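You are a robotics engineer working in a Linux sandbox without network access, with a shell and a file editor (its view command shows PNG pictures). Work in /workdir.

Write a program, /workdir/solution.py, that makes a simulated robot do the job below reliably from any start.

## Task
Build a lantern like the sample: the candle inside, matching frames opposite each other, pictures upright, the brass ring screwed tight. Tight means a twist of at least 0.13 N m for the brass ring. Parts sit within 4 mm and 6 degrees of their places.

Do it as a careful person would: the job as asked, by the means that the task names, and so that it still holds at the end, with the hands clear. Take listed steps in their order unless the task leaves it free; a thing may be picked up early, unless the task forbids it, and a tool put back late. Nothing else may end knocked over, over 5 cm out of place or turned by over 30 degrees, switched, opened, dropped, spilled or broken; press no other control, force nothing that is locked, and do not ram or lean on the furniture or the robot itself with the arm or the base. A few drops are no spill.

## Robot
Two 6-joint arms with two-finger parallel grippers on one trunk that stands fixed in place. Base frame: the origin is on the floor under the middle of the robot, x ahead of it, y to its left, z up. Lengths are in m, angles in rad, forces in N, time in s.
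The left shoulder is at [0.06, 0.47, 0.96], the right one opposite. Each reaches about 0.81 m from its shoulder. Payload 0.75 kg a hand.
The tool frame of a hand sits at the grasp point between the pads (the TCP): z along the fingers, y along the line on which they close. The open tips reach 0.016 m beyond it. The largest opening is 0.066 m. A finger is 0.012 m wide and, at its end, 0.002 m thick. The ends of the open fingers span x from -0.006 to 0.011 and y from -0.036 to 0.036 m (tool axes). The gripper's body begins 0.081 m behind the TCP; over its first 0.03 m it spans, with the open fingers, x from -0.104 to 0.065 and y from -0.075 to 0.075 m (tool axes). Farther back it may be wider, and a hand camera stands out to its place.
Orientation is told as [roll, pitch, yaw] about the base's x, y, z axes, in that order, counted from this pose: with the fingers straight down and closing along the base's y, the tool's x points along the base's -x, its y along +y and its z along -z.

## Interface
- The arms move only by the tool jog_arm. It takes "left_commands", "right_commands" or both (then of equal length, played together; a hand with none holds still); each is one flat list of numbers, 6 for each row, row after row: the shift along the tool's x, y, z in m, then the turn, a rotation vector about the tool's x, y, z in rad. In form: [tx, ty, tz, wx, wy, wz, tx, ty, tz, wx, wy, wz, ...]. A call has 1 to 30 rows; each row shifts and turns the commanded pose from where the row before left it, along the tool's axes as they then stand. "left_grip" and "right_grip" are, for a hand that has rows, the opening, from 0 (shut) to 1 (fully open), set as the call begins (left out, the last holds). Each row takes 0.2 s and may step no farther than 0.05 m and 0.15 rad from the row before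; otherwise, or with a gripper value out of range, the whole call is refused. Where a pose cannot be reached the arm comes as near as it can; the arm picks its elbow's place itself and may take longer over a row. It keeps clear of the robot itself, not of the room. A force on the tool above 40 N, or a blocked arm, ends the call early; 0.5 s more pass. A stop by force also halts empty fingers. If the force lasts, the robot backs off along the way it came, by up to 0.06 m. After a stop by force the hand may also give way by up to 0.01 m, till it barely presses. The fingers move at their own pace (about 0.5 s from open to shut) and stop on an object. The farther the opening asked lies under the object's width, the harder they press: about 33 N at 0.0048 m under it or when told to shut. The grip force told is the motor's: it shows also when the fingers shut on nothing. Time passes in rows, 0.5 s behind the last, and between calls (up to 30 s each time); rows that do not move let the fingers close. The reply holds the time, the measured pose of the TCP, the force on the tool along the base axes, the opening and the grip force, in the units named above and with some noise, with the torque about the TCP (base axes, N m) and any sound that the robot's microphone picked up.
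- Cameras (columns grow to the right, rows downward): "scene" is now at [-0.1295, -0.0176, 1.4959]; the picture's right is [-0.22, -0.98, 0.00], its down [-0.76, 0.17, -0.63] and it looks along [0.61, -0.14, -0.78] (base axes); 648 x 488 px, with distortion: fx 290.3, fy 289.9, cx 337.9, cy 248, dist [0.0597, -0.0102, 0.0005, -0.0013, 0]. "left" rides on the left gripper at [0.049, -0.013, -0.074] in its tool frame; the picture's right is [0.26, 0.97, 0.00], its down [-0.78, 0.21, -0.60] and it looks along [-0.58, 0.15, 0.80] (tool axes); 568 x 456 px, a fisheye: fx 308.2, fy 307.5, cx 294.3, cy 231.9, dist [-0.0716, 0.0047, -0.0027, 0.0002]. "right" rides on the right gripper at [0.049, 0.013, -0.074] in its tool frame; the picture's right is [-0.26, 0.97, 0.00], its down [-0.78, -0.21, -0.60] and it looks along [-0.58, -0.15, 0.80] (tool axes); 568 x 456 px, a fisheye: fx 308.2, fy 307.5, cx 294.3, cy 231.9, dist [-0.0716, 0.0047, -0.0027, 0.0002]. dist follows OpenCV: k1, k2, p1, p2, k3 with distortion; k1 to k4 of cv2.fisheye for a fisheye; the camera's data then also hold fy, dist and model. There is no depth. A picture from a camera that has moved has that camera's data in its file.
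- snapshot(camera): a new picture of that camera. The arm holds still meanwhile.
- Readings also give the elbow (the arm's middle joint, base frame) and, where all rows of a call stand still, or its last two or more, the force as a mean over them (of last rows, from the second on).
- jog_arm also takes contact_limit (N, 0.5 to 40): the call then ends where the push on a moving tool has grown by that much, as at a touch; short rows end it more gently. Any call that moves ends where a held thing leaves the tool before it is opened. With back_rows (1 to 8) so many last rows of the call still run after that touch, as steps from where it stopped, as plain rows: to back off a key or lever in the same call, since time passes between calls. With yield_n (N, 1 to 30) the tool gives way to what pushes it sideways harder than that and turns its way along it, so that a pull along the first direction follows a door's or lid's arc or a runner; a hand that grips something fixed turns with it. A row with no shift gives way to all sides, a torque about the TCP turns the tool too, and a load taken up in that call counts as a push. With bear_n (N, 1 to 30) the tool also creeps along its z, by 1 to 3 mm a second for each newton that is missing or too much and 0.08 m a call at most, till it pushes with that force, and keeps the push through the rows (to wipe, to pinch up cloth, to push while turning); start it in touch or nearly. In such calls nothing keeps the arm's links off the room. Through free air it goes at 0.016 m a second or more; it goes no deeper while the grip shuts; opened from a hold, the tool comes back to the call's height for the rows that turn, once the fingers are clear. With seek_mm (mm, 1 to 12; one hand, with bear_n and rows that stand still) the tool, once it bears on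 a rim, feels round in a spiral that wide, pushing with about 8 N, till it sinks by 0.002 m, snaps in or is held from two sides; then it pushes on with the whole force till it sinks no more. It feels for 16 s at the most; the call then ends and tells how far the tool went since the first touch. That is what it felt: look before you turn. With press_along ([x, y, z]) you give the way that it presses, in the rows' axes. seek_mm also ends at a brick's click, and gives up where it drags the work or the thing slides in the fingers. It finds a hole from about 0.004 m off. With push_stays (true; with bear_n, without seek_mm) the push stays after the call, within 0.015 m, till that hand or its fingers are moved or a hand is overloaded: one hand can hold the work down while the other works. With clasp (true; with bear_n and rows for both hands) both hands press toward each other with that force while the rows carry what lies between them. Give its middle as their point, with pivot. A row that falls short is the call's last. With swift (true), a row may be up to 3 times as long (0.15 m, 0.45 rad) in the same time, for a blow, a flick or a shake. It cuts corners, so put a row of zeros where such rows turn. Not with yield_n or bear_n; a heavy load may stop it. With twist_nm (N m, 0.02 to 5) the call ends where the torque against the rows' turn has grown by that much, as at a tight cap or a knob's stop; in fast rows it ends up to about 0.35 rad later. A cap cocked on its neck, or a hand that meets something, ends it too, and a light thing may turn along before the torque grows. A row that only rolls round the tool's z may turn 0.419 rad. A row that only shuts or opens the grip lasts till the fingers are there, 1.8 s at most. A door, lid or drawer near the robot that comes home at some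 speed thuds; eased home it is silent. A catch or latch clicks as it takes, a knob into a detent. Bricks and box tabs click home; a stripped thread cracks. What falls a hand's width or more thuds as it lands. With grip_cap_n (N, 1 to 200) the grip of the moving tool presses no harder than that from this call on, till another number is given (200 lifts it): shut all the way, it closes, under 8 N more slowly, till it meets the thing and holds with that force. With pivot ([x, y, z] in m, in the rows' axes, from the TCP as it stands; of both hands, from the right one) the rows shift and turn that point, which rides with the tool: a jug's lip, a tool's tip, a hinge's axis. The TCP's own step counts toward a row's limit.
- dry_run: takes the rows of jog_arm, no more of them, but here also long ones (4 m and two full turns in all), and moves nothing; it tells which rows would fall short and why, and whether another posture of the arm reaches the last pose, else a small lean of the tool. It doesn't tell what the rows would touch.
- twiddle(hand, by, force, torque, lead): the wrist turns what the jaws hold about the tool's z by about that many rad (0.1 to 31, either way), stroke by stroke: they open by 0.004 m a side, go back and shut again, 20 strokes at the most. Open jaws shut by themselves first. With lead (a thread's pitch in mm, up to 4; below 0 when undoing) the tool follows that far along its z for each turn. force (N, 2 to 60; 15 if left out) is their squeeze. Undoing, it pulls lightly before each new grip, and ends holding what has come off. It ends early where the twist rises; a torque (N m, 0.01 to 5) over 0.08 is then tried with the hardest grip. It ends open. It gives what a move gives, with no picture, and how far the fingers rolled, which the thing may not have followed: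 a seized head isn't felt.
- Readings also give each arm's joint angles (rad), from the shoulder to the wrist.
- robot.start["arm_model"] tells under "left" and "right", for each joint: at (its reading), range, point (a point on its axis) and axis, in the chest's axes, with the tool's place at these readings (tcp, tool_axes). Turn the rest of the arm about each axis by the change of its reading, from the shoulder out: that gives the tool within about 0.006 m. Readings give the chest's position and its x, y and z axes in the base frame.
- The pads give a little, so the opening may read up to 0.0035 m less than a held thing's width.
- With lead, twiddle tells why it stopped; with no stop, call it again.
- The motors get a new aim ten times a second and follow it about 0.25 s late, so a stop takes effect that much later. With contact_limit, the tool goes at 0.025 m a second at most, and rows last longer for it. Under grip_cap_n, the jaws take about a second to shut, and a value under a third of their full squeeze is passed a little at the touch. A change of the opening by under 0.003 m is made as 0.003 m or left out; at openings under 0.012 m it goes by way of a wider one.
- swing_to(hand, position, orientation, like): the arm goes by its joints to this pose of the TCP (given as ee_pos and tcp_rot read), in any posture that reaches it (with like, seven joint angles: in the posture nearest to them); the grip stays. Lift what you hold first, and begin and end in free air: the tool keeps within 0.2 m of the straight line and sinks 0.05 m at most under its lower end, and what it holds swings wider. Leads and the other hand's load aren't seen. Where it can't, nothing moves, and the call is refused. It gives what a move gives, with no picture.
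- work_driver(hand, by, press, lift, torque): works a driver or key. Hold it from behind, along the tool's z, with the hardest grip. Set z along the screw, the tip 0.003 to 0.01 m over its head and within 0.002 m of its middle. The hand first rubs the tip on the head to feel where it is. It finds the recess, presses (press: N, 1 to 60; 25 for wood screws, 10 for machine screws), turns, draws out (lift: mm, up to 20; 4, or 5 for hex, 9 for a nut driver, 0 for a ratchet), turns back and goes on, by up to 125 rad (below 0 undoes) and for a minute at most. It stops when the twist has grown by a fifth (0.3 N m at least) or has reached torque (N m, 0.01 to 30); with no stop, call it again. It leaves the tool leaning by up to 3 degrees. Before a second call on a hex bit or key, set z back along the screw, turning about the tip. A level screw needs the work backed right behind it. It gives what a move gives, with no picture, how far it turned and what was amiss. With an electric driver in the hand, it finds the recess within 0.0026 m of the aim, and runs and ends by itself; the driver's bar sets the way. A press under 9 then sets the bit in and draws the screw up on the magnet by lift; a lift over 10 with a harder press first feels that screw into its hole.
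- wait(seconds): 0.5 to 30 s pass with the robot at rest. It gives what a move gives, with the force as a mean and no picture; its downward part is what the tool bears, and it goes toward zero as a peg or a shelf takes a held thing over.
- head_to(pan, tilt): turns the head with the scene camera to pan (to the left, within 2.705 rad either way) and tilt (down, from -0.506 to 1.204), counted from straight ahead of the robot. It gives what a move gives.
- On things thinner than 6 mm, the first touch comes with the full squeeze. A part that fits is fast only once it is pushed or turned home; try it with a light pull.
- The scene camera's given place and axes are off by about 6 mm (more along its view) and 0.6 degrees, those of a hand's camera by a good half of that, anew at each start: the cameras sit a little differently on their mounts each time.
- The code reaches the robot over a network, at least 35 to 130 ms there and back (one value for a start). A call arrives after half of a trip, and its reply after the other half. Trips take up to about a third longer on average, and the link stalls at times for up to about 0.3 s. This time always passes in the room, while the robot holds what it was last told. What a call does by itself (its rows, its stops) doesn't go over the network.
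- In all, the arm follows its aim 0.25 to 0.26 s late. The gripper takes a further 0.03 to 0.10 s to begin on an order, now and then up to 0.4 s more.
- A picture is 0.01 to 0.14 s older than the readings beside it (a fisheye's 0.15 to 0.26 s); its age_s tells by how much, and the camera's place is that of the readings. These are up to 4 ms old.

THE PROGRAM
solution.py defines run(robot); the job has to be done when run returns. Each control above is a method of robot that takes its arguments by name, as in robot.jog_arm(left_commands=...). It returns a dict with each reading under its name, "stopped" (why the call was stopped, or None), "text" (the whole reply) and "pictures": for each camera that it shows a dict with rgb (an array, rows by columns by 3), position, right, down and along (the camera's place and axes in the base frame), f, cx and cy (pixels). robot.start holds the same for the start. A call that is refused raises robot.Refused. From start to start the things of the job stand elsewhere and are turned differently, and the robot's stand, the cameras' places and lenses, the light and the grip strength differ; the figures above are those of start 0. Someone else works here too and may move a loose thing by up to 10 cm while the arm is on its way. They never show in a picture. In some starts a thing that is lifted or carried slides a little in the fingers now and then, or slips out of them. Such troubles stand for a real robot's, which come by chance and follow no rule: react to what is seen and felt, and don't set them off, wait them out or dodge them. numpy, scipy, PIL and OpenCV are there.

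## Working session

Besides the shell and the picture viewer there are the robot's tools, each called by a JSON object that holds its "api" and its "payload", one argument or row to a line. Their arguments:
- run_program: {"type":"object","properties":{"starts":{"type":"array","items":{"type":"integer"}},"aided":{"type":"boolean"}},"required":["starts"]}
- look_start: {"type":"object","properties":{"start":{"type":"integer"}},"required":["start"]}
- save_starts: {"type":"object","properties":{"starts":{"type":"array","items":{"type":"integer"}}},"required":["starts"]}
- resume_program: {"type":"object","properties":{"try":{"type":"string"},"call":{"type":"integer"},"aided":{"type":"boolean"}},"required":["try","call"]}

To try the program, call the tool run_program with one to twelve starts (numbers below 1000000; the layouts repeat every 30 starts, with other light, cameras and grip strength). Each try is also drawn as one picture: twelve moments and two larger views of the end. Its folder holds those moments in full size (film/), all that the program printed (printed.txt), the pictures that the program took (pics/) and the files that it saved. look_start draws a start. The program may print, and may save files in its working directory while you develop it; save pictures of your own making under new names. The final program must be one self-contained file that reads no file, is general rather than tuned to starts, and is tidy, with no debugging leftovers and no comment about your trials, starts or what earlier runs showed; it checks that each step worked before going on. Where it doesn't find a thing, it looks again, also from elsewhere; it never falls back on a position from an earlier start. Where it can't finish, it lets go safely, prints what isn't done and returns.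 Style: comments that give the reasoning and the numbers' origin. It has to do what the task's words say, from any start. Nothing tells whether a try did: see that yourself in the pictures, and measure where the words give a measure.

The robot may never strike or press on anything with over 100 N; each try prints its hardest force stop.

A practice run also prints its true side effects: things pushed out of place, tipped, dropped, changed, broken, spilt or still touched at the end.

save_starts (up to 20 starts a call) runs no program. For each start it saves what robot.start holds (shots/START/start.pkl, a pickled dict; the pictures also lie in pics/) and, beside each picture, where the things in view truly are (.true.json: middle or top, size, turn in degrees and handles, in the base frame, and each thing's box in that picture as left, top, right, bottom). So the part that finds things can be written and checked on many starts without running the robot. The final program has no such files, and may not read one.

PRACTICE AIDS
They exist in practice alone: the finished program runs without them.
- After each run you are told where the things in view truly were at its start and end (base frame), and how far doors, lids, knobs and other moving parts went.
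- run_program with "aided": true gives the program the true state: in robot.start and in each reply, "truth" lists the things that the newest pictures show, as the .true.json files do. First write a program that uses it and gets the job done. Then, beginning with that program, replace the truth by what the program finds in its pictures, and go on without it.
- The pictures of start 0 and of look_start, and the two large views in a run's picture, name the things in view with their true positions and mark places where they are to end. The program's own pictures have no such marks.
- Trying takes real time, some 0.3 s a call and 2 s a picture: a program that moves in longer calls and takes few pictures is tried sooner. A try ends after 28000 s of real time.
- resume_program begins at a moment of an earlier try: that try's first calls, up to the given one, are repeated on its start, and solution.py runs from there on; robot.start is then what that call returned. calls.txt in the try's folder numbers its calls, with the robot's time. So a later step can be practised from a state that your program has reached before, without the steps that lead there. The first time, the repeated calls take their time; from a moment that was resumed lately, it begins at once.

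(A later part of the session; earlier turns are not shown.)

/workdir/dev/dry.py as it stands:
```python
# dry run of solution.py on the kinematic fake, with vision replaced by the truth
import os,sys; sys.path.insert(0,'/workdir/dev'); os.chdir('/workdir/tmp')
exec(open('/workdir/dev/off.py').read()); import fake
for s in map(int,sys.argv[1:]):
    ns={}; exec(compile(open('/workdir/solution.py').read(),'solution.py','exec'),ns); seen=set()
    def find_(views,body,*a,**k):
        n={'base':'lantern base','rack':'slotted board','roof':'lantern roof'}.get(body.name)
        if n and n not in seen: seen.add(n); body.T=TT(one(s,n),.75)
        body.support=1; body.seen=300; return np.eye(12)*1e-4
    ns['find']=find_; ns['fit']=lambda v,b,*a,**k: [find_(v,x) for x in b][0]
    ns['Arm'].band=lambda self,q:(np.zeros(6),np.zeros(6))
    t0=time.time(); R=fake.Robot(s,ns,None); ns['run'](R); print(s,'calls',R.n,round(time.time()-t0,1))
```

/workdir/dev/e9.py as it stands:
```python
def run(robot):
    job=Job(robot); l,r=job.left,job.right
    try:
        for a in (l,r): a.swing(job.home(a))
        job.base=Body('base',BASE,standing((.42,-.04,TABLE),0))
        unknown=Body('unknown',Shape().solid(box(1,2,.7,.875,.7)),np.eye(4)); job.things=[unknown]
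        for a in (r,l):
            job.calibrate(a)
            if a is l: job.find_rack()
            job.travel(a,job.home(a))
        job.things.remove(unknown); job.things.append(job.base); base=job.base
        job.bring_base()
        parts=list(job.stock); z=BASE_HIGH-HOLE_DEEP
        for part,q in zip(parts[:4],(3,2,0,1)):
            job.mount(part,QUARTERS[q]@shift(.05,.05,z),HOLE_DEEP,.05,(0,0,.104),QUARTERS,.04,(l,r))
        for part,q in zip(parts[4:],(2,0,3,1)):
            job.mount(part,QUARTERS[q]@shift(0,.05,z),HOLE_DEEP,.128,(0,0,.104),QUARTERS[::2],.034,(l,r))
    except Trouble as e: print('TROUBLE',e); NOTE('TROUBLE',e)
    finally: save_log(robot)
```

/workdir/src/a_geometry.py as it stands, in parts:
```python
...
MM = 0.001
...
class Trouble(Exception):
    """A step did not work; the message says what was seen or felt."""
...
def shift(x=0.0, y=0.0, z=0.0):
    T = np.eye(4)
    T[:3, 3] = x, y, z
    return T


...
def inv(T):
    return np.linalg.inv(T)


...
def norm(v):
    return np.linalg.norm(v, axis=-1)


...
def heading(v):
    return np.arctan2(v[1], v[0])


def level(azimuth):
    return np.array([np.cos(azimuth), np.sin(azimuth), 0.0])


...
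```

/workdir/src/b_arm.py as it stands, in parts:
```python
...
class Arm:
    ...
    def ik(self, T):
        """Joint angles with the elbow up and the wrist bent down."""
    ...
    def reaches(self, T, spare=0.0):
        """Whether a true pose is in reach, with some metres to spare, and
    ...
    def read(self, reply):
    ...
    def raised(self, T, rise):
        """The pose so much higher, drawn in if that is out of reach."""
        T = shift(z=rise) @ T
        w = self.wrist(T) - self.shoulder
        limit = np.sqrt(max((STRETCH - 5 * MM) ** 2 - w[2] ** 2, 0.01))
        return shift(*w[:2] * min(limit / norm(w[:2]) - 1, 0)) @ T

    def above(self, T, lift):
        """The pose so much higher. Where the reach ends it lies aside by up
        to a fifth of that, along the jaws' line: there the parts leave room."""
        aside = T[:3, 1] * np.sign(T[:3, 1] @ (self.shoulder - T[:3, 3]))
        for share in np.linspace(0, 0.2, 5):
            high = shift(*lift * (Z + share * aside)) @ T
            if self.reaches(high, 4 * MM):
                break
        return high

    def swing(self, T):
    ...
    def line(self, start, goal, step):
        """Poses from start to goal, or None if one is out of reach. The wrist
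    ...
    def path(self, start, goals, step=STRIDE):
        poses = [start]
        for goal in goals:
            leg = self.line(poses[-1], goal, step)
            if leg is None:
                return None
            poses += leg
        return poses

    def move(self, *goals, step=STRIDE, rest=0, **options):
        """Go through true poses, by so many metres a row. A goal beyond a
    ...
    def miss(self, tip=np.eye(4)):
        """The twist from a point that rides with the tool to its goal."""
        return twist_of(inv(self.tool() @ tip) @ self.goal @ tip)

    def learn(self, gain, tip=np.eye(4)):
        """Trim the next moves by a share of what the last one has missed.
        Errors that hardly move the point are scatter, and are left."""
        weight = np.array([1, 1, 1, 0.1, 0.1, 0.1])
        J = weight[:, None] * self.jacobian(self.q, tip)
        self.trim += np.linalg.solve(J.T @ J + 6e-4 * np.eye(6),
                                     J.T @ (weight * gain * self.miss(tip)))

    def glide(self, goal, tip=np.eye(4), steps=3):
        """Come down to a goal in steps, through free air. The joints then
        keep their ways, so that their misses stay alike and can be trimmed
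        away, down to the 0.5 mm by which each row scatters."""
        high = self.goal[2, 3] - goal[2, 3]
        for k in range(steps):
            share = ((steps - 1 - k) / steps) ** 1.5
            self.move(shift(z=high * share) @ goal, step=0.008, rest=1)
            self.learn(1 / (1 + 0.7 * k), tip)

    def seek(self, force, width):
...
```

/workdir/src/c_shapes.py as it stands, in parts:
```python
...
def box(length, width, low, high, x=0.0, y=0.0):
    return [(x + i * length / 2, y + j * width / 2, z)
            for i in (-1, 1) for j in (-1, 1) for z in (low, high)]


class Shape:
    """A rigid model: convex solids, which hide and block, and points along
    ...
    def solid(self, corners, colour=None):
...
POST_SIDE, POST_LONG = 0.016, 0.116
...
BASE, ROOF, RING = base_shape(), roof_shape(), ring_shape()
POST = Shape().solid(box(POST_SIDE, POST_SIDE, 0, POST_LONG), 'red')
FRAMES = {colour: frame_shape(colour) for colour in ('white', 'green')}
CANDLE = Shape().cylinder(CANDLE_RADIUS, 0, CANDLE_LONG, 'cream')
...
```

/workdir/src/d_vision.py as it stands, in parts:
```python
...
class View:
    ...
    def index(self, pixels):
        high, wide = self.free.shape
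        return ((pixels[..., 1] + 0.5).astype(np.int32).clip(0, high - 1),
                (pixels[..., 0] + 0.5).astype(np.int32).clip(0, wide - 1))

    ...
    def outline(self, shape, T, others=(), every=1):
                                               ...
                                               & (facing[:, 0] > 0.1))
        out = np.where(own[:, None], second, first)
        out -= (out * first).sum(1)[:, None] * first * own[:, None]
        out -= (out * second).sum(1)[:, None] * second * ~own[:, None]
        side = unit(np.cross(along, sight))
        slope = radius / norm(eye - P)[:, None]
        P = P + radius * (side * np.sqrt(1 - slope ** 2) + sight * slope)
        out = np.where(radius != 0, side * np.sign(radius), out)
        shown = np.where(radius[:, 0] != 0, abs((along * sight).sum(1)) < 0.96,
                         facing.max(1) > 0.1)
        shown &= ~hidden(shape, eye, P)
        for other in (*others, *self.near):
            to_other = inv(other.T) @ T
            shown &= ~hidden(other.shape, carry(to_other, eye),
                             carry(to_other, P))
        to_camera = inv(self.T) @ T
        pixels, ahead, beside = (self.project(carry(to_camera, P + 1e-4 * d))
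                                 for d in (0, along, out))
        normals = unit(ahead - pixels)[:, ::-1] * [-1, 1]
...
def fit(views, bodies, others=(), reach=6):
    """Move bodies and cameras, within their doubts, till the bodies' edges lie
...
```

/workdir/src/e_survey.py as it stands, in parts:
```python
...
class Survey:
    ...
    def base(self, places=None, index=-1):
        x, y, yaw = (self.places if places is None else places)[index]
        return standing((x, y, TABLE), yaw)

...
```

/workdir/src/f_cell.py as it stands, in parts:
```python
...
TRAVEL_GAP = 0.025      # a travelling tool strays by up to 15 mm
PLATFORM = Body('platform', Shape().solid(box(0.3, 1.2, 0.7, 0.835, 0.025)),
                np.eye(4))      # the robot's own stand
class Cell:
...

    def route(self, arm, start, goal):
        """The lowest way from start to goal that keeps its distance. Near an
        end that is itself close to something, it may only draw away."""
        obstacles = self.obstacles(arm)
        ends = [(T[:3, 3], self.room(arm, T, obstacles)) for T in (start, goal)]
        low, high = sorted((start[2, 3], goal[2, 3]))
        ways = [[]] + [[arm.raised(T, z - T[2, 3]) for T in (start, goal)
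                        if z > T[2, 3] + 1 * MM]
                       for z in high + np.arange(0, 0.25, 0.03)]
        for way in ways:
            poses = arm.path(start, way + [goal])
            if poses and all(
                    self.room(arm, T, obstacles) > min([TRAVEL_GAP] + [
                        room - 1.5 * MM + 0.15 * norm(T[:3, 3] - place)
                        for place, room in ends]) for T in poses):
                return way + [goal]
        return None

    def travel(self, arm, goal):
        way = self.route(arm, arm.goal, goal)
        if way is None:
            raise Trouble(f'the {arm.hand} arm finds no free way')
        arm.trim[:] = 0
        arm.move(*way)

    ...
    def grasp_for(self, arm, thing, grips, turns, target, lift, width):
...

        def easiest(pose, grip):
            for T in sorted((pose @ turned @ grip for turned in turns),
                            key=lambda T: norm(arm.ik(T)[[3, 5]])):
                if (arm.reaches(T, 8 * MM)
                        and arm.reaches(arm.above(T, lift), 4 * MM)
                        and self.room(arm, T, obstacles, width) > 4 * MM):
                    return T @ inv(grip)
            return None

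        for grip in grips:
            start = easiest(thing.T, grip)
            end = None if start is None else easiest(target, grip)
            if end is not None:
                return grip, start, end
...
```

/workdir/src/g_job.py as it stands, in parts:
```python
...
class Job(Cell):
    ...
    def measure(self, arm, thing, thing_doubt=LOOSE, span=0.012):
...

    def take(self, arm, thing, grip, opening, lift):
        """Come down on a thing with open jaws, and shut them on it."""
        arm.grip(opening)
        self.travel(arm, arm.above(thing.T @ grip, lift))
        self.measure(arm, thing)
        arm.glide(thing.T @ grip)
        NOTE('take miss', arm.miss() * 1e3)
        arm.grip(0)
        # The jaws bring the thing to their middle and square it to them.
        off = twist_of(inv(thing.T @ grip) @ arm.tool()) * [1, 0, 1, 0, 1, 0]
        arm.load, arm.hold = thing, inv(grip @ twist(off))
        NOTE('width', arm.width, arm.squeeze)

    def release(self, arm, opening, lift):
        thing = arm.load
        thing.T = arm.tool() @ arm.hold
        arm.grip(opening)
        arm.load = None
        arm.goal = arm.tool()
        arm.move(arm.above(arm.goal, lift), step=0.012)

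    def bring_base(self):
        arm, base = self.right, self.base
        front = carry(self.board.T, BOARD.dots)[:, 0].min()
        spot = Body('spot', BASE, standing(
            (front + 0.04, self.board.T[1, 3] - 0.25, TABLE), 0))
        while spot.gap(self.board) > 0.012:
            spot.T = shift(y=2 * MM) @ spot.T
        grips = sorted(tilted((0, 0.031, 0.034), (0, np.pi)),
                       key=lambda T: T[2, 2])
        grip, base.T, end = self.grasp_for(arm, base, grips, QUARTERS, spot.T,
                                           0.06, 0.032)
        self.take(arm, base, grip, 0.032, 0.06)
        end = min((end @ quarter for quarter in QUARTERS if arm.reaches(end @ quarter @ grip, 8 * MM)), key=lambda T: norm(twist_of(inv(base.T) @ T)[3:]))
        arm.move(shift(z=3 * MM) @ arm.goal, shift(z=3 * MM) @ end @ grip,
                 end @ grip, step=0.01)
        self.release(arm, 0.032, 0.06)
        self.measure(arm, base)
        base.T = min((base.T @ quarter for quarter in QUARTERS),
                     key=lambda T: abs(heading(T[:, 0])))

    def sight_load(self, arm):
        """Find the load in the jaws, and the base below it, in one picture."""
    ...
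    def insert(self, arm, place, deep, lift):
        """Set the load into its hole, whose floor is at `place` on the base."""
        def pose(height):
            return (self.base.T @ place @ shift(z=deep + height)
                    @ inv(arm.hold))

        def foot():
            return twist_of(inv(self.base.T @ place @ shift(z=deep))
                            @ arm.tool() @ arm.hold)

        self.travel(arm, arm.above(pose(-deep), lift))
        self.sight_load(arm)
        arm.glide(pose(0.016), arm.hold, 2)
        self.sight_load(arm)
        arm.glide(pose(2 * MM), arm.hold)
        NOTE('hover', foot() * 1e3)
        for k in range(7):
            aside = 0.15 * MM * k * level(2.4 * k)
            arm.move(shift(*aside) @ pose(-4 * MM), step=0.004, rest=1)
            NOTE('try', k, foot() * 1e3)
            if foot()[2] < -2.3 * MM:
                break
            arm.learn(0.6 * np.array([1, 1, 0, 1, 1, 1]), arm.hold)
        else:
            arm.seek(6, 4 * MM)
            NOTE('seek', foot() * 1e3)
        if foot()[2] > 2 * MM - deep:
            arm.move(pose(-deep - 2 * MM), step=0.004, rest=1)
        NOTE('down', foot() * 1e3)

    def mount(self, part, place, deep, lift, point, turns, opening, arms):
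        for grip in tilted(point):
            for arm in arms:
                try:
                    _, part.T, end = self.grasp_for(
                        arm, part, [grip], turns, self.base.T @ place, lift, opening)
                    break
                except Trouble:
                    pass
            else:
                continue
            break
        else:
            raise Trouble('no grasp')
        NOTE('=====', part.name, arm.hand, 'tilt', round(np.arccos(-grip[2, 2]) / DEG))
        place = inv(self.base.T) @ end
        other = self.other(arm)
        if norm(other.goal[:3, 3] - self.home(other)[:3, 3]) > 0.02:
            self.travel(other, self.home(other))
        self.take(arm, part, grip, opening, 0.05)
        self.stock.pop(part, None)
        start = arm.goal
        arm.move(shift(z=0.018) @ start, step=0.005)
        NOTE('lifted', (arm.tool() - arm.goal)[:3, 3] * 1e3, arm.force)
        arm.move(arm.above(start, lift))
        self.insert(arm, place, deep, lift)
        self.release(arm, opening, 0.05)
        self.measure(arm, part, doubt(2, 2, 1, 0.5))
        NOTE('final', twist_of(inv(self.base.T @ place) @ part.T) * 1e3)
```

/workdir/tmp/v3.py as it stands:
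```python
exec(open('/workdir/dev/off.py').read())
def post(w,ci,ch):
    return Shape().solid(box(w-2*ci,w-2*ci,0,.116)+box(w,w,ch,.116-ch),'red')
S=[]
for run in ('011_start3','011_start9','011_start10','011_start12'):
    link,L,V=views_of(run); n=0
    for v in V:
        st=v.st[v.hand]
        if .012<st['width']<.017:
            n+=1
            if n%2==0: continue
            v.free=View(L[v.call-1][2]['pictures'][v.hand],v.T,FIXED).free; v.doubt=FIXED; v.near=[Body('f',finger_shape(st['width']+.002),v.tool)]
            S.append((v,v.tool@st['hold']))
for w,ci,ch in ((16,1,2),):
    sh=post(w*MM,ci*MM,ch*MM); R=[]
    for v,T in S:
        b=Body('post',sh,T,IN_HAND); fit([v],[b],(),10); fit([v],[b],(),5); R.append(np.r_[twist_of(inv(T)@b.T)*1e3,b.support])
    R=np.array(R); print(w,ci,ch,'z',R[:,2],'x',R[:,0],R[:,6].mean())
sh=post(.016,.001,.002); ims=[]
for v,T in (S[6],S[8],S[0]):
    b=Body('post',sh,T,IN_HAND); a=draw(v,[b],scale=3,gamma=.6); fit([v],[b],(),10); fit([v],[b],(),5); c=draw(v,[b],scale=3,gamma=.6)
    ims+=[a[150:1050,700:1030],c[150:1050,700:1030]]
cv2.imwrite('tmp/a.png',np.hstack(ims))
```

View /workdir/tmp/a.png

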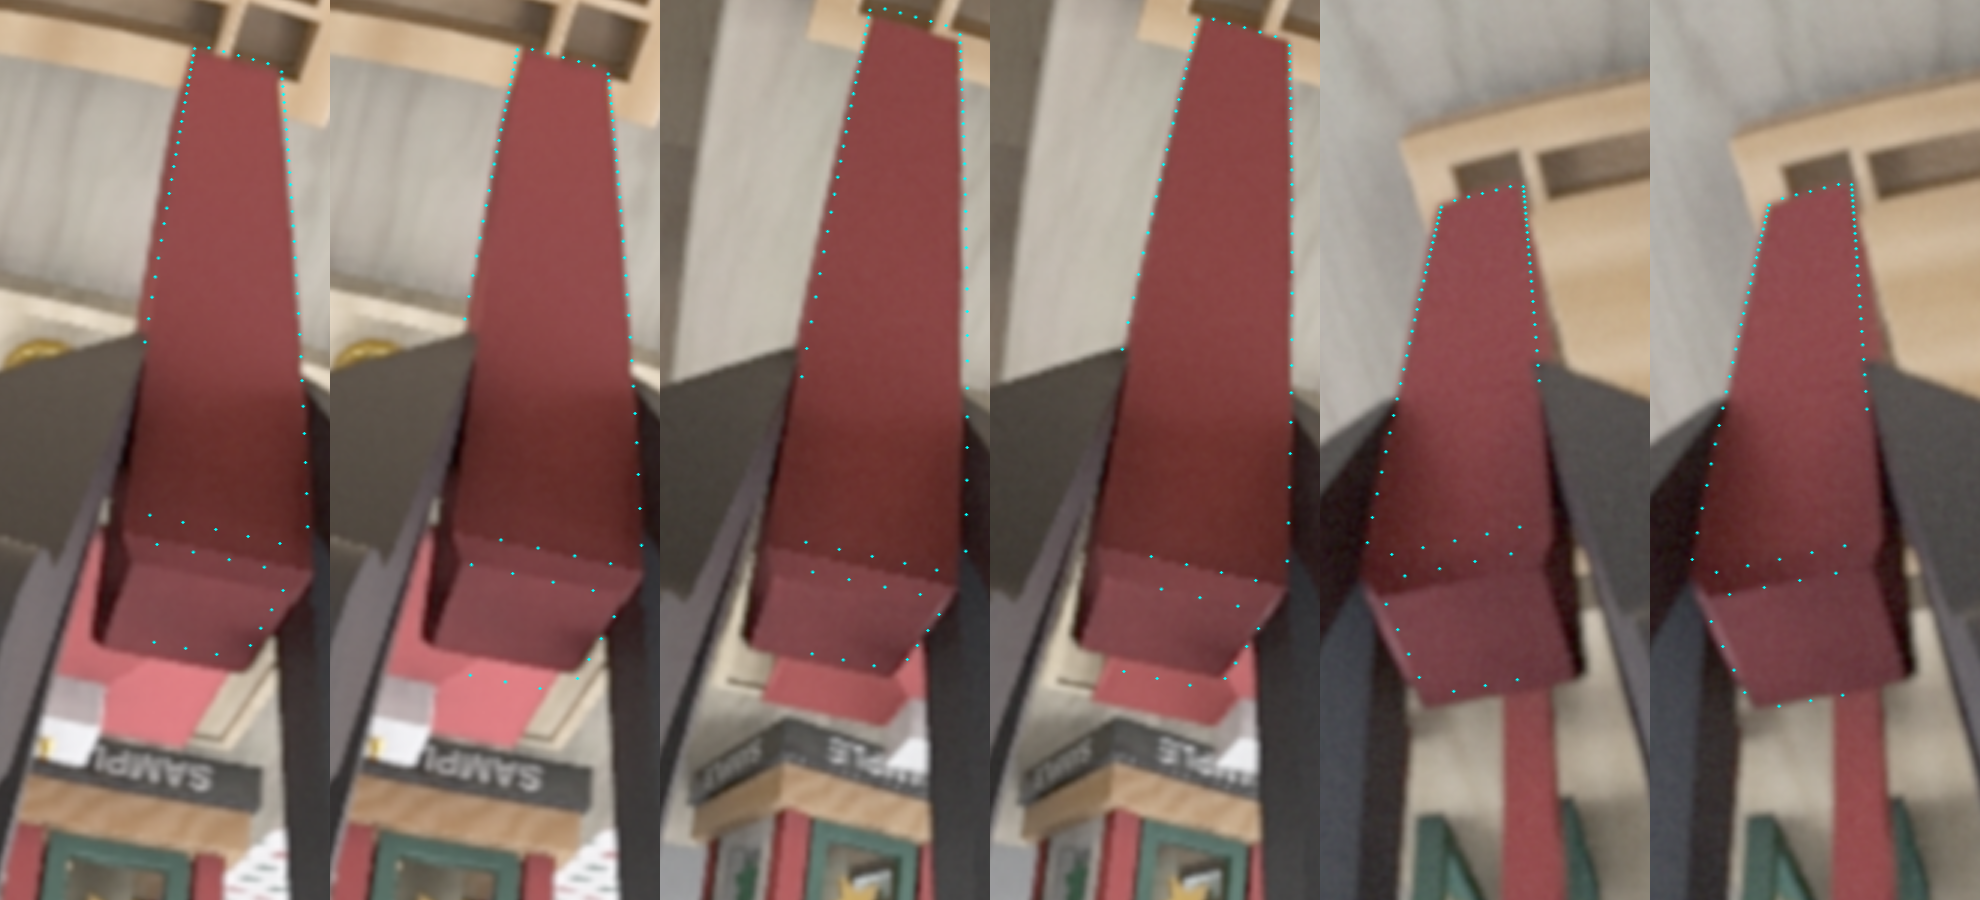

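```bash
cd /workdir && python3 - <<'E'
p='src/d_vision.py'; s=open(p).read()
s=s.replace('''        shown = np.where(radius[:, 0] != 0, abs((along * sight).sum(1)) < 0.96,
                         facing.max(1) > 0.1)
''','''        # Of a face that is seen at a graze, only the farther edge stands out.
        shown = np.where(radius[:, 0] != 0, abs((along * sight).sum(1)) < 0.96,
                         (facing.max(1) > 0.005)
                         & (abs(facing.min(1) - 0.055) > 0.05))
''')
open(p,'w').write(s)
E
sed -i 's/for w,ci,ch in .*/for w,ci,ch in ((16,.01,.01),(16,1,1),(16,1,1.5),(16,1,2),(16,.8,2),(16,1,2.5),(16,1.2,1.2),(16,1.2,2)):/' tmp/v3.py; python3 tmp/v3.py
```

```text
16 0.01 0.01 z [ 1.36  0.93  1.06 -0.26 -0.22 -0.67 -0.32 -0.09 -1.46] x [-0.33 -0.09 -0.33  1.46  2.43  2.46  1.56 -0.57  3.72] 0.9139061559626414
16 1 1 z [ 1.21  0.57  0.93 -1.11 -0.63 -0.75  1.89  1.38 -0.02] x [-0.49 -0.28 -0.57  1.42  2.34  2.34  0.54 -1.5   2.78] 0.8865796581697789
16 1 1.5 z [ 0.96  0.4   0.2  -0.61 -0.07 -0.44  1.14  1.32  0.48] x [-0.6  -0.35 -0.5   1.31  2.14  2.09  0.63 -1.56  2.36] 0.9123198809805899
16 1 2 z [ 0.84  0.48  0.89 -0.41 -0.04 -0.29  0.97  1.61  0.19] x [-0.75 -0.46 -0.75  1.08  2.    1.92  0.37 -2.    2.2 ] 0.9310034004240342
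16 0.8 2 z [-0.01 -0.32 -0.27 -0.89 -0.36 -1.24  0.54  1.04 -0.09] x [-0.54 -0.27 -0.52  1.07  1.96  2.19  0.54 -1.76  2.24] 0.9271325623201236
16 1 2.5 z [ 0.8   0.27  0.3  -0.21  0.18 -0.13  0.86  1.72 -0.04] x [-0.87 -0.6  -0.72  0.85  1.71  1.83  0.07 -2.37  1.88] 0.9202159539241028
16 1.2 1.2 z [2.02 1.74 1.93 0.08 0.46 0.4  1.55 1.68 0.54] x [-0.79 -0.52 -0.82  1.25  2.07  1.98  0.66 -1.69  2.5 ] 0.8994161541962994
16 1.2 2 z [1.76 1.23 0.45 0.67 1.08 0.78 1.41 2.01 0.45] x [-0.95 -0.65 -0.71  0.82  1.75  1.71  0.2  -2.17  2.09] 0.9242575943080202
```

```bash
cd /workdir
python3 - <<'E'
p='src/c_shapes.py'; s=open(p).read()
s=s.replace("""POST = Shape().solid(box(POST_SIDE, POST_SIDE, 0, POST_LONG), 'red')
""","""POST = Shape().solid(box(POST_SIDE, POST_SIDE, 2 * MM, POST_LONG - 2 * MM)
                     + box(0.014, 0.014, 0, POST_LONG), 'red')      # chamfered
""")
open(p,'w').write(s)
p='src/b_arm.py'; s=open(p).read()
s=s.replace("""            if self.reaches(high, 4 * MM):
                break
        return high
""","""            if self.reaches(high, 8 * MM):
                break
        return high
""")
s=s.replace("""            self.move(shift(z=high * share) @ goal, step=0.008, rest=1)
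""","""            self.move(self.above(goal, high * share), step=0.008, rest=1)
""")
s=s.replace('''    def glide(self, goal, tip=np.eye(4), steps=3):
        """Come down to a goal in steps, through free air. The joints then
        keep their ways, so that their misses stay alike and can be trimmed
        away, down to the 0.5 mm by which each row scatters."""
        high = self.goal[2, 3] - goal[2, 3]
        for k in range(steps):
            share = ((steps - 1 - k) / steps) ** 1.5
            self.move(self.above(goal, high * share), step=0.008, rest=1)
            self.learn(1 / (1 + 0.7 * k), tip)
''','''    def glide(self, goals, tip=np.eye(4)):
        """Come down through goals in a row, in free air. The joints then
        keep their ways, so that their misses stay alike and can be trimmed
        away, down to the 0.5 mm by which each row scatters."""
        for k, goal in enumerate(goals):
            self.move(goal, step=0.008, rest=1)
            if norm(self.miss(tip)[:3]) > 7 * MM:
                raise Trouble(f'the {self.hand} hand has met something')
            self.learn(1 / (1 + 0.7 * k), tip)
''')
s=s.replace('''        poses = [start]
        for goal in goals:
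            leg = self.line(poses[-1], goal, step)
            if leg is None:
                return None
            poses += leg
        return poses
''','''        """Poses through the goals, with a halt at each corner, which the
        lagging arm would cut otherwise."""
        poses = []
        for a, b in zip([start, *goals], goals):
            leg = self.line(a, b, step)
            if leg is None:
                return None
            poses += [a] + leg
        return poses
''')
open(p,'w').write(s)
p='src/f_cell.py'; s=open(p).read()
a=s.index('    def route'); b=s.index('    def travel')
s=s[:a]+'''    def route(self, arm, start, goal):
        """The simplest way from start to goal that keeps its distance:
        straight, over the top, or round one side. Near an end that is itself
        close to something, it may only draw away."""
        obstacles = self.obstacles(arm)
        ends = [(T[:3, 3], self.room(arm, T, obstacles)) for T in (start, goal)]
        across = np.cross(Z, level(heading(goal[:3, 3] - start[:3, 3])))
        ways = [[goal]]
        for aside in (0, 0.06, -0.06, 0.12, -0.12):
            for z in max(start[2, 3], goal[2, 3]) + np.arange(0, 0.25, 0.03):
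                a, b = (arm.raised(T, z - T[2, 3]) for T in (start, goal))
                bend = [arm.raised(shift(*aside * across) @ T, 0) for T in (a, b)]
                ways.append([a, *(bend if aside else []), b, goal])
        for gap, some in ((TRAVEL_GAP, ways[:10]), (0.6 * TRAVEL_GAP, ways)):
            for way in some:
                poses = arm.path(start, way)
                if poses and all(
                        self.room(arm, T, obstacles) > min([gap] + [
                            room - 2 * MM + 0.1 * norm(T[:3, 3] - place)
                            for place, room in ends]) for T in poses):
                    return way
        return None

'''+s[b:]
s=s.replace('''        def easiest(pose, grip):
            for T in sorted((pose @ turned @ grip for turned in turns),
                            key=lambda T: norm(arm.ik(T)[[3, 5]])):
                if (arm.reaches(T, 8 * MM)
                        and arm.reaches(arm.above(T, lift), 4 * MM)
                        and self.room(arm, T, obstacles, width) > 4 * MM):
                    return T @ inv(grip)
            return None

        for grip in grips:
            start = easiest(thing.T, grip)
            end = None if start is None else easiest(target, grip)
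''','''        def easiest(pose, grip, lift):
            for T in sorted((pose @ turned @ grip for turned in turns),
                            key=lambda T: norm(arm.ik(T)[[3, 5]])):
                if (all(arm.reaches(U, 8 * MM)
                        for U in (T, T @ BACK, arm.above(T, lift)))
                        and all(self.room(arm, U, obstacles, width) > 4 * MM
                                for U in (T, T @ BACK))):
                    return T @ inv(grip)
            return None

        for grip in grips:
            start = easiest(thing.T, grip, 0.02)
            end = None if start is None else easiest(target, grip, lift)
''')
s=s.replace('''PLATFORM = Body''','''BACK = shift(z=-0.05)   # from a grip to where the fingers are clear of it
PLATFORM = Body''')
open(p,'w').write(s)
p='src/g_job.py'; s=open(p).read()
s=s.replace('''    def take(self, arm, thing, grip, opening, lift):''','''    def take(self, arm, thing, grip, opening):''')
s=s.replace('''        self.travel(arm, arm.above(thing.T @ grip, lift))
        self.measure(arm, thing)
        arm.glide(thing.T @ grip)
''','''        self.travel(arm, thing.T @ grip @ BACK)
        self.measure(arm, thing)
        arm.glide([thing.T @ grip @ shift(z=-back) for back in (0.03, 0.01, 0)])
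''')
s=s.replace("def release(self, arm, opening, lift):","def release(self, arm, opening):").replace("arm.move(arm.above(arm.goal, lift), step=0.012)","arm.move(arm.goal @ BACK, step=0.012)")
s=s.replace("self.take(arm, base, grip, 0.032, 0.06)","self.take(arm, base, grip, 0.032)").replace("self.release(arm, 0.032, 0.06)","self.release(arm, 0.032)")
s=s.replace("self.take(arm, part, grip, opening, 0.05)","self.take(arm, part, grip, opening)").replace("self.release(arm, opening, 0.05)","self.release(arm, opening)")
s=s.replace("        arm.move(arm.above(start, lift))\n","")
s=s.replace('''        arm.glide(pose(0.016), arm.hold, 2)
        self.sight_load(arm)
        arm.glide(pose(2 * MM), arm.hold)
''','''        high = lift - deep
        arm.glide([arm.above(pose(-deep), deep + h) for h in
                   np.r_[np.arange(high - 8 * MM, 0.02, -0.03), 0.016]], arm.hold)
        self.sight_load(arm)
        arm.glide([pose(h * MM) for h in (10, 5, 2)], arm.hold)
''')
s=s.replace("arm.move(shift(z=0.018) @ start, step=0.005)","arm.move(shift(z=0.02) @ start, step=0.005)")
s=s.replace("arm, part, [grip], turns, self.base.T @ place, lift, opening)","arm, part, [grip], turns, self.base.T @ place, lift, opening)")
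open(p,'w').write(s)
E
dev/mk.sh dev/dbg.py dev/e9.py; (python3 dev/dry.py $(seq 0 14) > tmp/d1.txt 2>&1 & python3 dev/dry.py $(seq 15 29) > tmp/d2.txt 2>&1; wait); cat tmp/d1.txt tmp/d2.txt
```

```text
1332 solution.py
0 calls 223 2.9
1 calls 224 3.0
2 calls 223 3.1
3 calls 227 3.2
4 calls 226 3.3
5 calls 223 3.1
6 calls 223 3.2
7 calls 224 3.1
8 calls 224 3.0
9 calls 224 2.8
10 calls 222 2.9
11 calls 224 3.0
12 calls 224 3.0
13 calls 223 3.1
14 calls 224 3.2
15 calls 224 2.9
16 calls 224 3.1
17 calls 223 3.2
18 calls 224 3.3
19 calls 223 3.2
20 calls 224 3.4
21 calls 225 3.2
22 calls 223 3.2
23 calls 224 3.1
24 calls 224 2.9
25 calls 224 3.1
26 calls 225 3.1
Traceback (most recent call last):
  File "/workdir/dev/dry.py", line 12, in <module>
    t0=time.time(); R=fake.Robot(s,ns,None); ns['run'](R); print(s,'calls',R.n,round(time.time()-t0,1))
                                             ~~~~~~~~~^^^
  File "solution.py", line 1322, in run
    if a is l: job.find_rack()
               ~~~~~~~~~~~~~^^
  File "solution.py", line 1144, in find_rack
    find([view], rack, 0.08, np.arange(-16, 17, 4) * DEG)
    ~~~~^^^^^^^^^^^^^^^^^^^^^^^^^^^^^^^^^^^^^^^^^^^^^^^^^
  File "/workdir/dev/dry.py", line 8, in find_
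    if n and n not in seen: seen.add(n); body.T=TT(one(s,n),.75)
                                                   ~~~^^^^^
  File "<string>", line 27, in one
IndexError: list index out of range
```

{"api": "run_program", "payload": {
  "starts": [4,9,13,20]
}}

```text
start 4: the program ran to its end; ended at 340 s after 222 calls; force stops 0; side effects: lantern pane1 is still touched; picture: runs/012_start4/film.png
truly, at the start (base frame, m): lantern base middle [0.484, -0.103, 0.763], turned -21.0 degrees; square post middle [0.37, 0.058, 0.815], turned -96.0 degrees; tree frame middle [0.38, 0.15, 0.814], turned -96.0 degrees; square post middle [0.422, 0.052, 0.815], turned -96.0 degrees; tree frame middle [0.432, 0.145, 0.814], turned -96.0 degrees; square post middle [0.473, 0.046, 0.815], turned -96.0 degrees; star frame middle [0.484, 0.139, 0.814], turned -96.0 degrees; square post middle [0.525, 0.041, 0.815], turned -96.0 degrees; star frame middle [0.535, 0.133, 0.814], turned -96.0 degrees; cream candle middle [0.473, -0.27, 0.786], turned -89.0 degrees; lantern roof middle [0.435, -0.396, 0.789], turned -89.0 degrees; brass ring middle [0.361, -0.248, 0.766], turned 144.0 degrees; slotted board middle [0.454, 0.107, 0.759], turned -96.0 degrees; lantern parts tray middle [0.434, -0.356, 0.755], turned -89.0 degrees; masking tape scrap middle [0.593, 0.171, 0.752], turned -155.0 degrees; masking tape scrap middle [0.576, -0.368, 0.751], turned 131.0 degrees
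truly, at the end (base frame, m): lantern base middle [0.38, -0.07, 0.763], turned -2.0 degrees; square post middle [0.429, -0.121, 0.822], turned -92.0 degrees; tree frame middle [0.372, -0.177, 0.778], turned 169.0 degrees; square post middle [0.328, -0.119, 0.822], turned -92.0 degrees; tree frame middle [0.38, -0.007, 0.935], turned -1.0 degrees; square post middle [0.432, -0.022, 0.822], turned 178.0 degrees; star frame middle [0.484, 0.138, 0.814], turned -96.0 degrees; square post middle [0.332, -0.019, 0.822], turned 178.0 degrees; star frame middle [0.535, 0.133, 0.814], turned -96.0 degrees; cream candle middle [0.473, -0.27, 0.786], turned -89.0 degrees; lantern roof middle [0.435, -0.396, 0.789], turned -89.0 degrees; brass ring middle [0.361, -0.247, 0.766], turned 146.0 degrees; slotted board middle [0.454, 0.106, 0.759], turned -96.0 degrees; lantern parts tray middle [0.434, -0.356, 0.755], turned -89.0 degrees; sample lantern middle [0.417, -0.586, 0.877], turned -89.0 degrees; masking tape scrap middle [0.576, -0.368, 0.751], turned 131.0 degrees
truly, parts that move: lower right frame tab turns from 0 (shut) to 100 (open) degrees: -0 at the start, -0 to -0 on the way, -0 at the end; bottom left frame tab turns from 0 (shut) to 100 (open) degrees: 92 at the start, 92 to 92 on the way, 92 at the end; lower left frame tab turns from 0 (shut) to 100 (open) degrees: 92 at the start, 92 to 92 on the way, 92 at the end; bottom right frame tab turns from 0 (shut) to 100 (open) degrees: -0 at the start, -0 to -0 on the way, -0 at the end; upper left frame tab turns from 0 (shut) to 100 (open) degrees: -0 at the start, -0 to -0 on the way, -0 at the end
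TROUBLE the left hand has met something

start 9: the program ran to its end; ended at 128 s after 81 calls; force stops 0; side effects: lantern post0 is still touched; picture: runs/012_start9/film.png
truly, at the start (base frame, m): lantern base middle [0.362, -0.048, 0.763], turned 69.0 degrees; square post middle [0.249, 0.127, 0.815], turned -91.0 degrees; tree frame middle [0.251, 0.22, 0.814], turned -91.0 degrees; square post middle [0.301, 0.125, 0.815], turned -91.0 degrees; tree frame middle [0.303, 0.218, 0.814], turned -91.0 degrees; square post middle [0.353, 0.124, 0.815], turned -91.0 degrees; star frame middle [0.355, 0.217, 0.814], turned -91.0 degrees; square post middle [0.405, 0.123, 0.815], turned -91.0 degrees; star frame middle [0.407, 0.216, 0.814], turned -91.0 degrees; cream candle middle [0.384, -0.201, 0.786], turned -92.0 degrees; lantern roof middle [0.34, -0.325, 0.789], turned -92.0 degrees; brass ring middle [0.304, -0.198, 0.78], turned -92.0 degrees; slotted board middle [0.328, 0.183, 0.759], turned -91.0 degrees; masking tape scrap middle [0.493, 0.221, 0.752], turned -155.0 degrees; lantern parts tray middle [0.341, -0.285, 0.755], turned -92.0 degrees; masking tape scrap middle [0.476, -0.318, 0.751], turned 131.0 degrees
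truly, at the end (base frame, m): lantern base middle [0.26, 0.006, 0.763], turned 90.0 degrees; square post middle [0.31, -0.041, 0.836], turned -90.0 degrees; tree frame middle [0.251, 0.22, 0.814], turned -91.0 degrees; square post middle [0.301, 0.125, 0.815], turned -91.0 degrees; tree frame middle [0.303, 0.218, 0.814], turned -91.0 degrees; square post middle [0.353, 0.124, 0.815], turned -91.0 degrees; star frame middle [0.355, 0.217, 0.814], turned -91.0 degrees; square post middle [0.405, 0.123, 0.815], turned -91.0 degrees; star frame middle [0.407, 0.216, 0.814], turned -91.0 degrees; cream candle middle [0.384, -0.201, 0.786], turned -92.0 degrees; lantern roof middle [0.34, -0.325, 0.789], turned -92.0 degrees; brass ring middle [0.304, -0.198, 0.78], turned -92.0 degrees; slotted board middle [0.328, 0.183, 0.759], turned -91.0 degrees; lantern parts tray middle [0.341, -0.285, 0.755], turned -92.0 degrees; sample lantern middle [0.335, -0.554, 0.877], turned -65.0 degrees; masking tape scrap middle [0.476, -0.318, 0.751], turned 131.0 degrees
truly, parts that move: bottom right frame tab turns from 0 (shut) to 100 (open) degrees: -0 at the start, -0 to -0 on the way, -0 at the end; lower right frame tab turns from 0 (shut) to 100 (open) degrees: -0 at the start, -0 to -0 on the way, -0 at the end; bottom left frame tab turns from 0 (shut) to 100 (open) degrees: 92 at the start, 92 to 92 on the way, 92 at the end
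TROUBLE the left hand has met something

start 13: the program ran to its end; ended at 165 s after 102 calls; force stops 0; side effects: lantern post1 is still touched; lantern post1 does not stay where it was left; picture: runs/012_start13/film.png
truly, at the start (base frame, m): lantern base middle [0.32, -0.055, 0.763], turned 81.0 degrees; square post middle [0.257, 0.107, 0.815], turned -90.0 degrees; tree frame middle [0.258, 0.2, 0.814], turned -90.0 degrees; square post middle [0.309, 0.107, 0.815], turned -90.0 degrees; tree frame middle [0.31, 0.2, 0.814], turned -90.0 degrees; square post middle [0.361, 0.106, 0.815], turned -90.0 degrees; star frame middle [0.362, 0.199, 0.814], turned -90.0 degrees; square post middle [0.413, 0.106, 0.815], turned -90.0 degrees; star frame middle [0.414, 0.199, 0.814], turned -90.0 degrees; cream candle middle [0.355, -0.221, 0.786], turned -116.0 degrees; lantern roof middle [0.346, -0.341, 0.789], turned -93.0 degrees; brass ring middle [0.283, -0.201, 0.764], turned 135.0 degrees; slotted board middle [0.335, 0.165, 0.759], turned -90.0 degrees; masking tape scrap middle [0.493, 0.221, 0.752], turned -155.0 degrees; lantern parts tray middle [0.348, -0.301, 0.755], turned -93.0 degrees; masking tape strip middle [0.582, 0.363, 0.762], its own corners [[0.518, 0.391, 0.75], [0.645, 0.382, 0.751], [0.645, 0.382, 0.774], [0.518, 0.391, 0.773]], 17% lying open
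truly, at the end (base frame, m): lantern base middle [0.272, -0.016, 0.763], turned 89.0 degrees; square post middle [0.322, -0.066, 0.822], turned -91.0 degrees; tree frame middle [0.258, 0.2, 0.814], turned -90.0 degrees; square post middle [0.22, -0.063, 0.843], turned -91.0 degrees; tree frame middle [0.31, 0.2, 0.814], turned -90.0 degrees; square post middle [0.361, 0.106, 0.815], turned -90.0 degrees; star frame middle [0.362, 0.199, 0.814], turned -90.0 degrees; square post middle [0.413, 0.106, 0.815], turned -90.0 degrees; star frame middle [0.414, 0.199, 0.814], turned -90.0 degrees; cream candle middle [0.355, -0.221, 0.786], turned -116.0 degrees; lantern roof middle [0.346, -0.341, 0.789], turned -93.0 degrees; brass ring middle [0.283, -0.201, 0.764], turned 135.0 degrees; slotted board middle [0.335, 0.165, 0.759], turned -90.0 degrees; lantern parts tray middle [0.348, -0.301, 0.755], turned -93.0 degrees; sample lantern middle [0.352, -0.548, 0.877], turned -73.0 degrees; masking tape scrap middle [0.476, -0.318, 0.751], turned 131.0 degrees
truly, parts that move: bottom right frame tab turns from 0 (shut) to 100 (open) degrees: -0 at the start, -0 to -0 on the way, -0 at the end; bottom left frame tab turns from 0 (shut) to 100 (open) degrees: 92 at the start, 92 to 92 on the way, 92 at the end
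TROUBLE the left hand has met something

start 20: the program ran to its end; ended at 252 s after 165 calls; force stops 0; side effects: none; picture: runs/012_start20/film.png
truly, at the start (base frame, m): lantern base middle [0.475, -0.059, 0.763], turned -102.0 degrees; square post middle [0.412, 0.099, 0.815], turned -87.0 degrees; tree frame middle [0.407, 0.192, 0.814], turned -87.0 degrees; square post middle [0.464, 0.101, 0.815], turned -87.0 degrees; tree frame middle [0.459, 0.194, 0.814], turned -87.0 degrees; square post middle [0.516, 0.104, 0.815], turned -87.0 degrees; star frame middle [0.511, 0.197, 0.814], turned -87.0 degrees; square post middle [0.568, 0.107, 0.815], turned -87.0 degrees; star frame middle [0.563, 0.199, 0.814], turned -87.0 degrees; cream candle middle [0.525, -0.237, 0.786], turned 119.0 degrees; lantern roof middle [0.489, -0.346, 0.789], turned -94.0 degrees; brass ring middle [0.44, -0.21, 0.764], turned -99.0 degrees; slotted board middle [0.487, 0.161, 0.759], turned -87.0 degrees; lantern parts tray middle [0.492, -0.306, 0.755], turned -94.0 degrees; masking tape scrap middle [0.643, 0.221, 0.752], turned -155.0 degrees
truly, at the end (base frame, m): lantern base middle [0.423, -0.023, 0.763], turned -90.0 degrees; square post middle [0.473, -0.073, 0.822], turned -180.0 degrees; tree frame middle [0.407, 0.192, 0.814], turned -87.0 degrees; square post middle [0.373, -0.073, 0.822], turned -180.0 degrees; tree frame middle [0.459, 0.194, 0.814], turned -87.0 degrees; square post middle [0.473, 0.027, 0.822], turned -180.0 degrees; star frame middle [0.511, 0.197, 0.814], turned -87.0 degrees; square post middle [0.373, 0.027, 0.822], turned -180.0 degrees; star frame middle [0.563, 0.199, 0.814], turned -87.0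 degrees; cream candle middle [0.525, -0.237, 0.786], turned 119.0 degrees; lantern roof middle [0.489, -0.346, 0.789], turned -94.0 degrees; brass ring middle [0.44, -0.21, 0.764], turned -99.0 degrees; slotted board middle [0.487, 0.161, 0.759], turned -87.0 degrees; masking tape scrap middle [0.643, 0.221, 0.752], turned -155.0 degrees; lantern parts tray middle [0.492, -0.306, 0.755], turned -94.0 degrees; sample lantern middle [0.528, -0.552, 0.877], turned -94.0 degrees
truly, parts that move: lower right frame tab turns from 0 (shut) to 100 (open) degrees: -0 at the start, -0 to -0 on the way, -0 at the end; bottom left frame tab turns from 0 (shut) to 100 (open) degrees: 92 at the start, 92 to 92 on the way, 92 at the end
TROUBLE no grasp
```

```bash
cd /workdir && for s in 4 9 13; do echo "== $s"; grep -v calib runs/012_start$s/notes.txt | cut -c1-200 | tail -$([ $s = 4 ] && echo 42 || echo 10); done
```

```text
== 4
[148] ===== post left tilt 20
[152] rack 0.75 431
[152] measure post 0.91 80 [ 0.72 -0.57 -0.7   0.96  3.49 -5.63]
[155] take miss [ 0.45  0.4   0.4   1.71 -0.31  3.91]
[156] width 0.0149 33.1
[157] lifted [-0.36 -0.64  1.46] [-1.5  0.8 -4.2]
[160] sight 0.96 80 [-1.18 -0.03  0.09 -2.66  4.76  0.19] 0.84 325 [-0.3   1.62 -0.55  2.07  0.21  1.6 ]
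[164] sight 0.92 80 [ 0.25 -0.02  0.01  0.08 -1.89 -2.05] 0.86 326 [ 0.39 -0.28 -0.16 -1.35 -1.2   1.6 ]
[167] hover [ 0.03  0.39  3.03 -0.26  0.34  4.33]
[168] try 0 [-0.48  0.26 -2.78  0.18  0.71  4.7 ]
[169] down [  0.48   0.7  -11.94   1.11  -0.62   2.05]
[173] measure post 0.83 85 [ -1.08  -0.63   1.06   1.36   3.65 102.52]
[173] final [ -0.6    0.07   1.12   2.44   2.97 104.57]
[173] ===== white frame right tilt 40
[178] rack 0.76 556
[178] measure white frame 0.88 111 [  0.1    1.6   -2.49   2.26 -10.94   6.58]
[181] take miss [-1.14 -0.12  0.2  -4.86  3.37 -1.76]
[182] width 0.0097 33.4
[183] lifted [-0.75  0.64 -1.47] [-0.8 -1.2 -4.6]
[186] sight 0.87 91 [-3.55 -0.55  0.5  -7.94 24.89 -1.17] 0.31 3 [ -0.3   -0.    -0.02   0.1    0.01 -20.39]
[192] sight 0.75 75 [-6.34  0.54  1.08 -7.34 13.98 -9.  ] 0.59 109 [-0.36 -1.76  0.04 -4.54 -0.49 24.1 ]
[195] hover [ 0.12 -0.93  2.39 -0.67 -1.62  0.47]
[196] try 0 [  2.6    0.26   1.98   0.86 -11.55   5.86]
[197] try 1 [-0.75  1.85  1.39  3.4  -0.14  2.25]
[198] try 2 [-1.16  0.7   1.18  3.82 -0.73 -0.17]
[199] try 3 [ 0.24  1.54  1.36  5.82 -4.01 -2.25]
[200] try 4 [ 0.04  0.59  1.17  1.59 -1.55  0.55]
[201] try 5 [-0.51  0.25  1.28  1.14  1.25  0.63]
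[202] try 6 [ 0.81  2.19  1.48  1.49 -2.92 -0.29]
[203]   !! jog_arm ["right joints allow a turn about the tool's z of: [1.047, -4.887]", 'the right tool went since the first touch: [-0.0021, -0.0071, -0.0076]', 'stopped in row 3 (right hand): it san
[203] seek [ -0.34  -4.22  -6.09   5.17 -12.85   2.18]
[204] down [  1.46   2.17  -5.45  16.23 -12.31   0.46]
[208] measure white frame 0.54 72 [  6.63 -11.94   0.93 -18.69  -8.11 -99.39]
[208] final [  8.09  -9.78   7.37  -1.86 -19.61 -99.1 ]
[208] ===== white frame left tilt 15
[213] rack 0.82 386
[213] measure white frame 0.89 117 [-0.59  3.45  3.02  1.82 -8.98 -0.08]
[216] take miss [ 0.44 -0.56  0.38  0.52  5.46  0.38]
[217] width 0.0086 33.0
[218] lifted [ 0.12 -0.24 -0.63] [-0.8  0.  -5.2]
[221] sight 0.79 117 [ -0.2   -1.05   0.44  -7.49  -1.73 -11.96] 0.98 142 [ 0.57 -0.71  0.36 -3.84 -3.33 -3.49]
[222] TROUBLE the left hand has met something
== 9
[63] measure base 0.91 193 [ -2.13  -0.75   0.68 -10.2   -0.15  -9.45]
[63] ===== post left tilt 0
[68] rack 0.82 578
[68] measure post 1.0 80 [ 1.47  1.81 -0.47  0.52 10.17  3.39]
[71] take miss [-0.39  0.32 -0.29  1.99  4.61 -1.91]
[72] width 0.0149 30.2
[73] lifted [ 1.44 -0.09 -0.45] [ 0.  -2.1 -2.5]
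[76] sight 0.91 80 [  0.2   -0.91  -0.58 -10.74   5.62  -1.21] 0.99 224 [1.7  1.21 1.44 1.15 7.67 2.18]
[80] sight 0.91 80 [-0.04 -0.09 -0.03 -1.22  0.93 -0.81] 0.98 230 [-0.25  0.19 -0.26  1.57  2.14 -2.29]
[81] TROUBLE the left hand has met something
== 13
[88] measure post 0.89 85 [-0.82 -0.32  0.97  1.34  8.   98.41]
[88] final [-0.58  0.36  0.9   2.83  2.93 99.24]
[88] ===== post left tilt 0
[92] rack 0.83 489
[92] measure post 0.97 81 [-0.28 -0.36 -0.5  -3.6   2.05  0.46]
[95] take miss [ 0.47 -0.51 -0.59 -1.87 -2.42  4.36]
[96] width 0.0148 29.3
[97] lifted [-0.11  0.6  -0.02] [-0.4 -0.6 -4.3]
[100] sight 0.94 71 [-0.03 -0.43 -0.12 -7.52  1.21 -0.27] 0.98 303 [-0.03 -0.44 -0.14  0.18 -2.84  0.4 ]
[102] TROUBLE the left hand has met something
```

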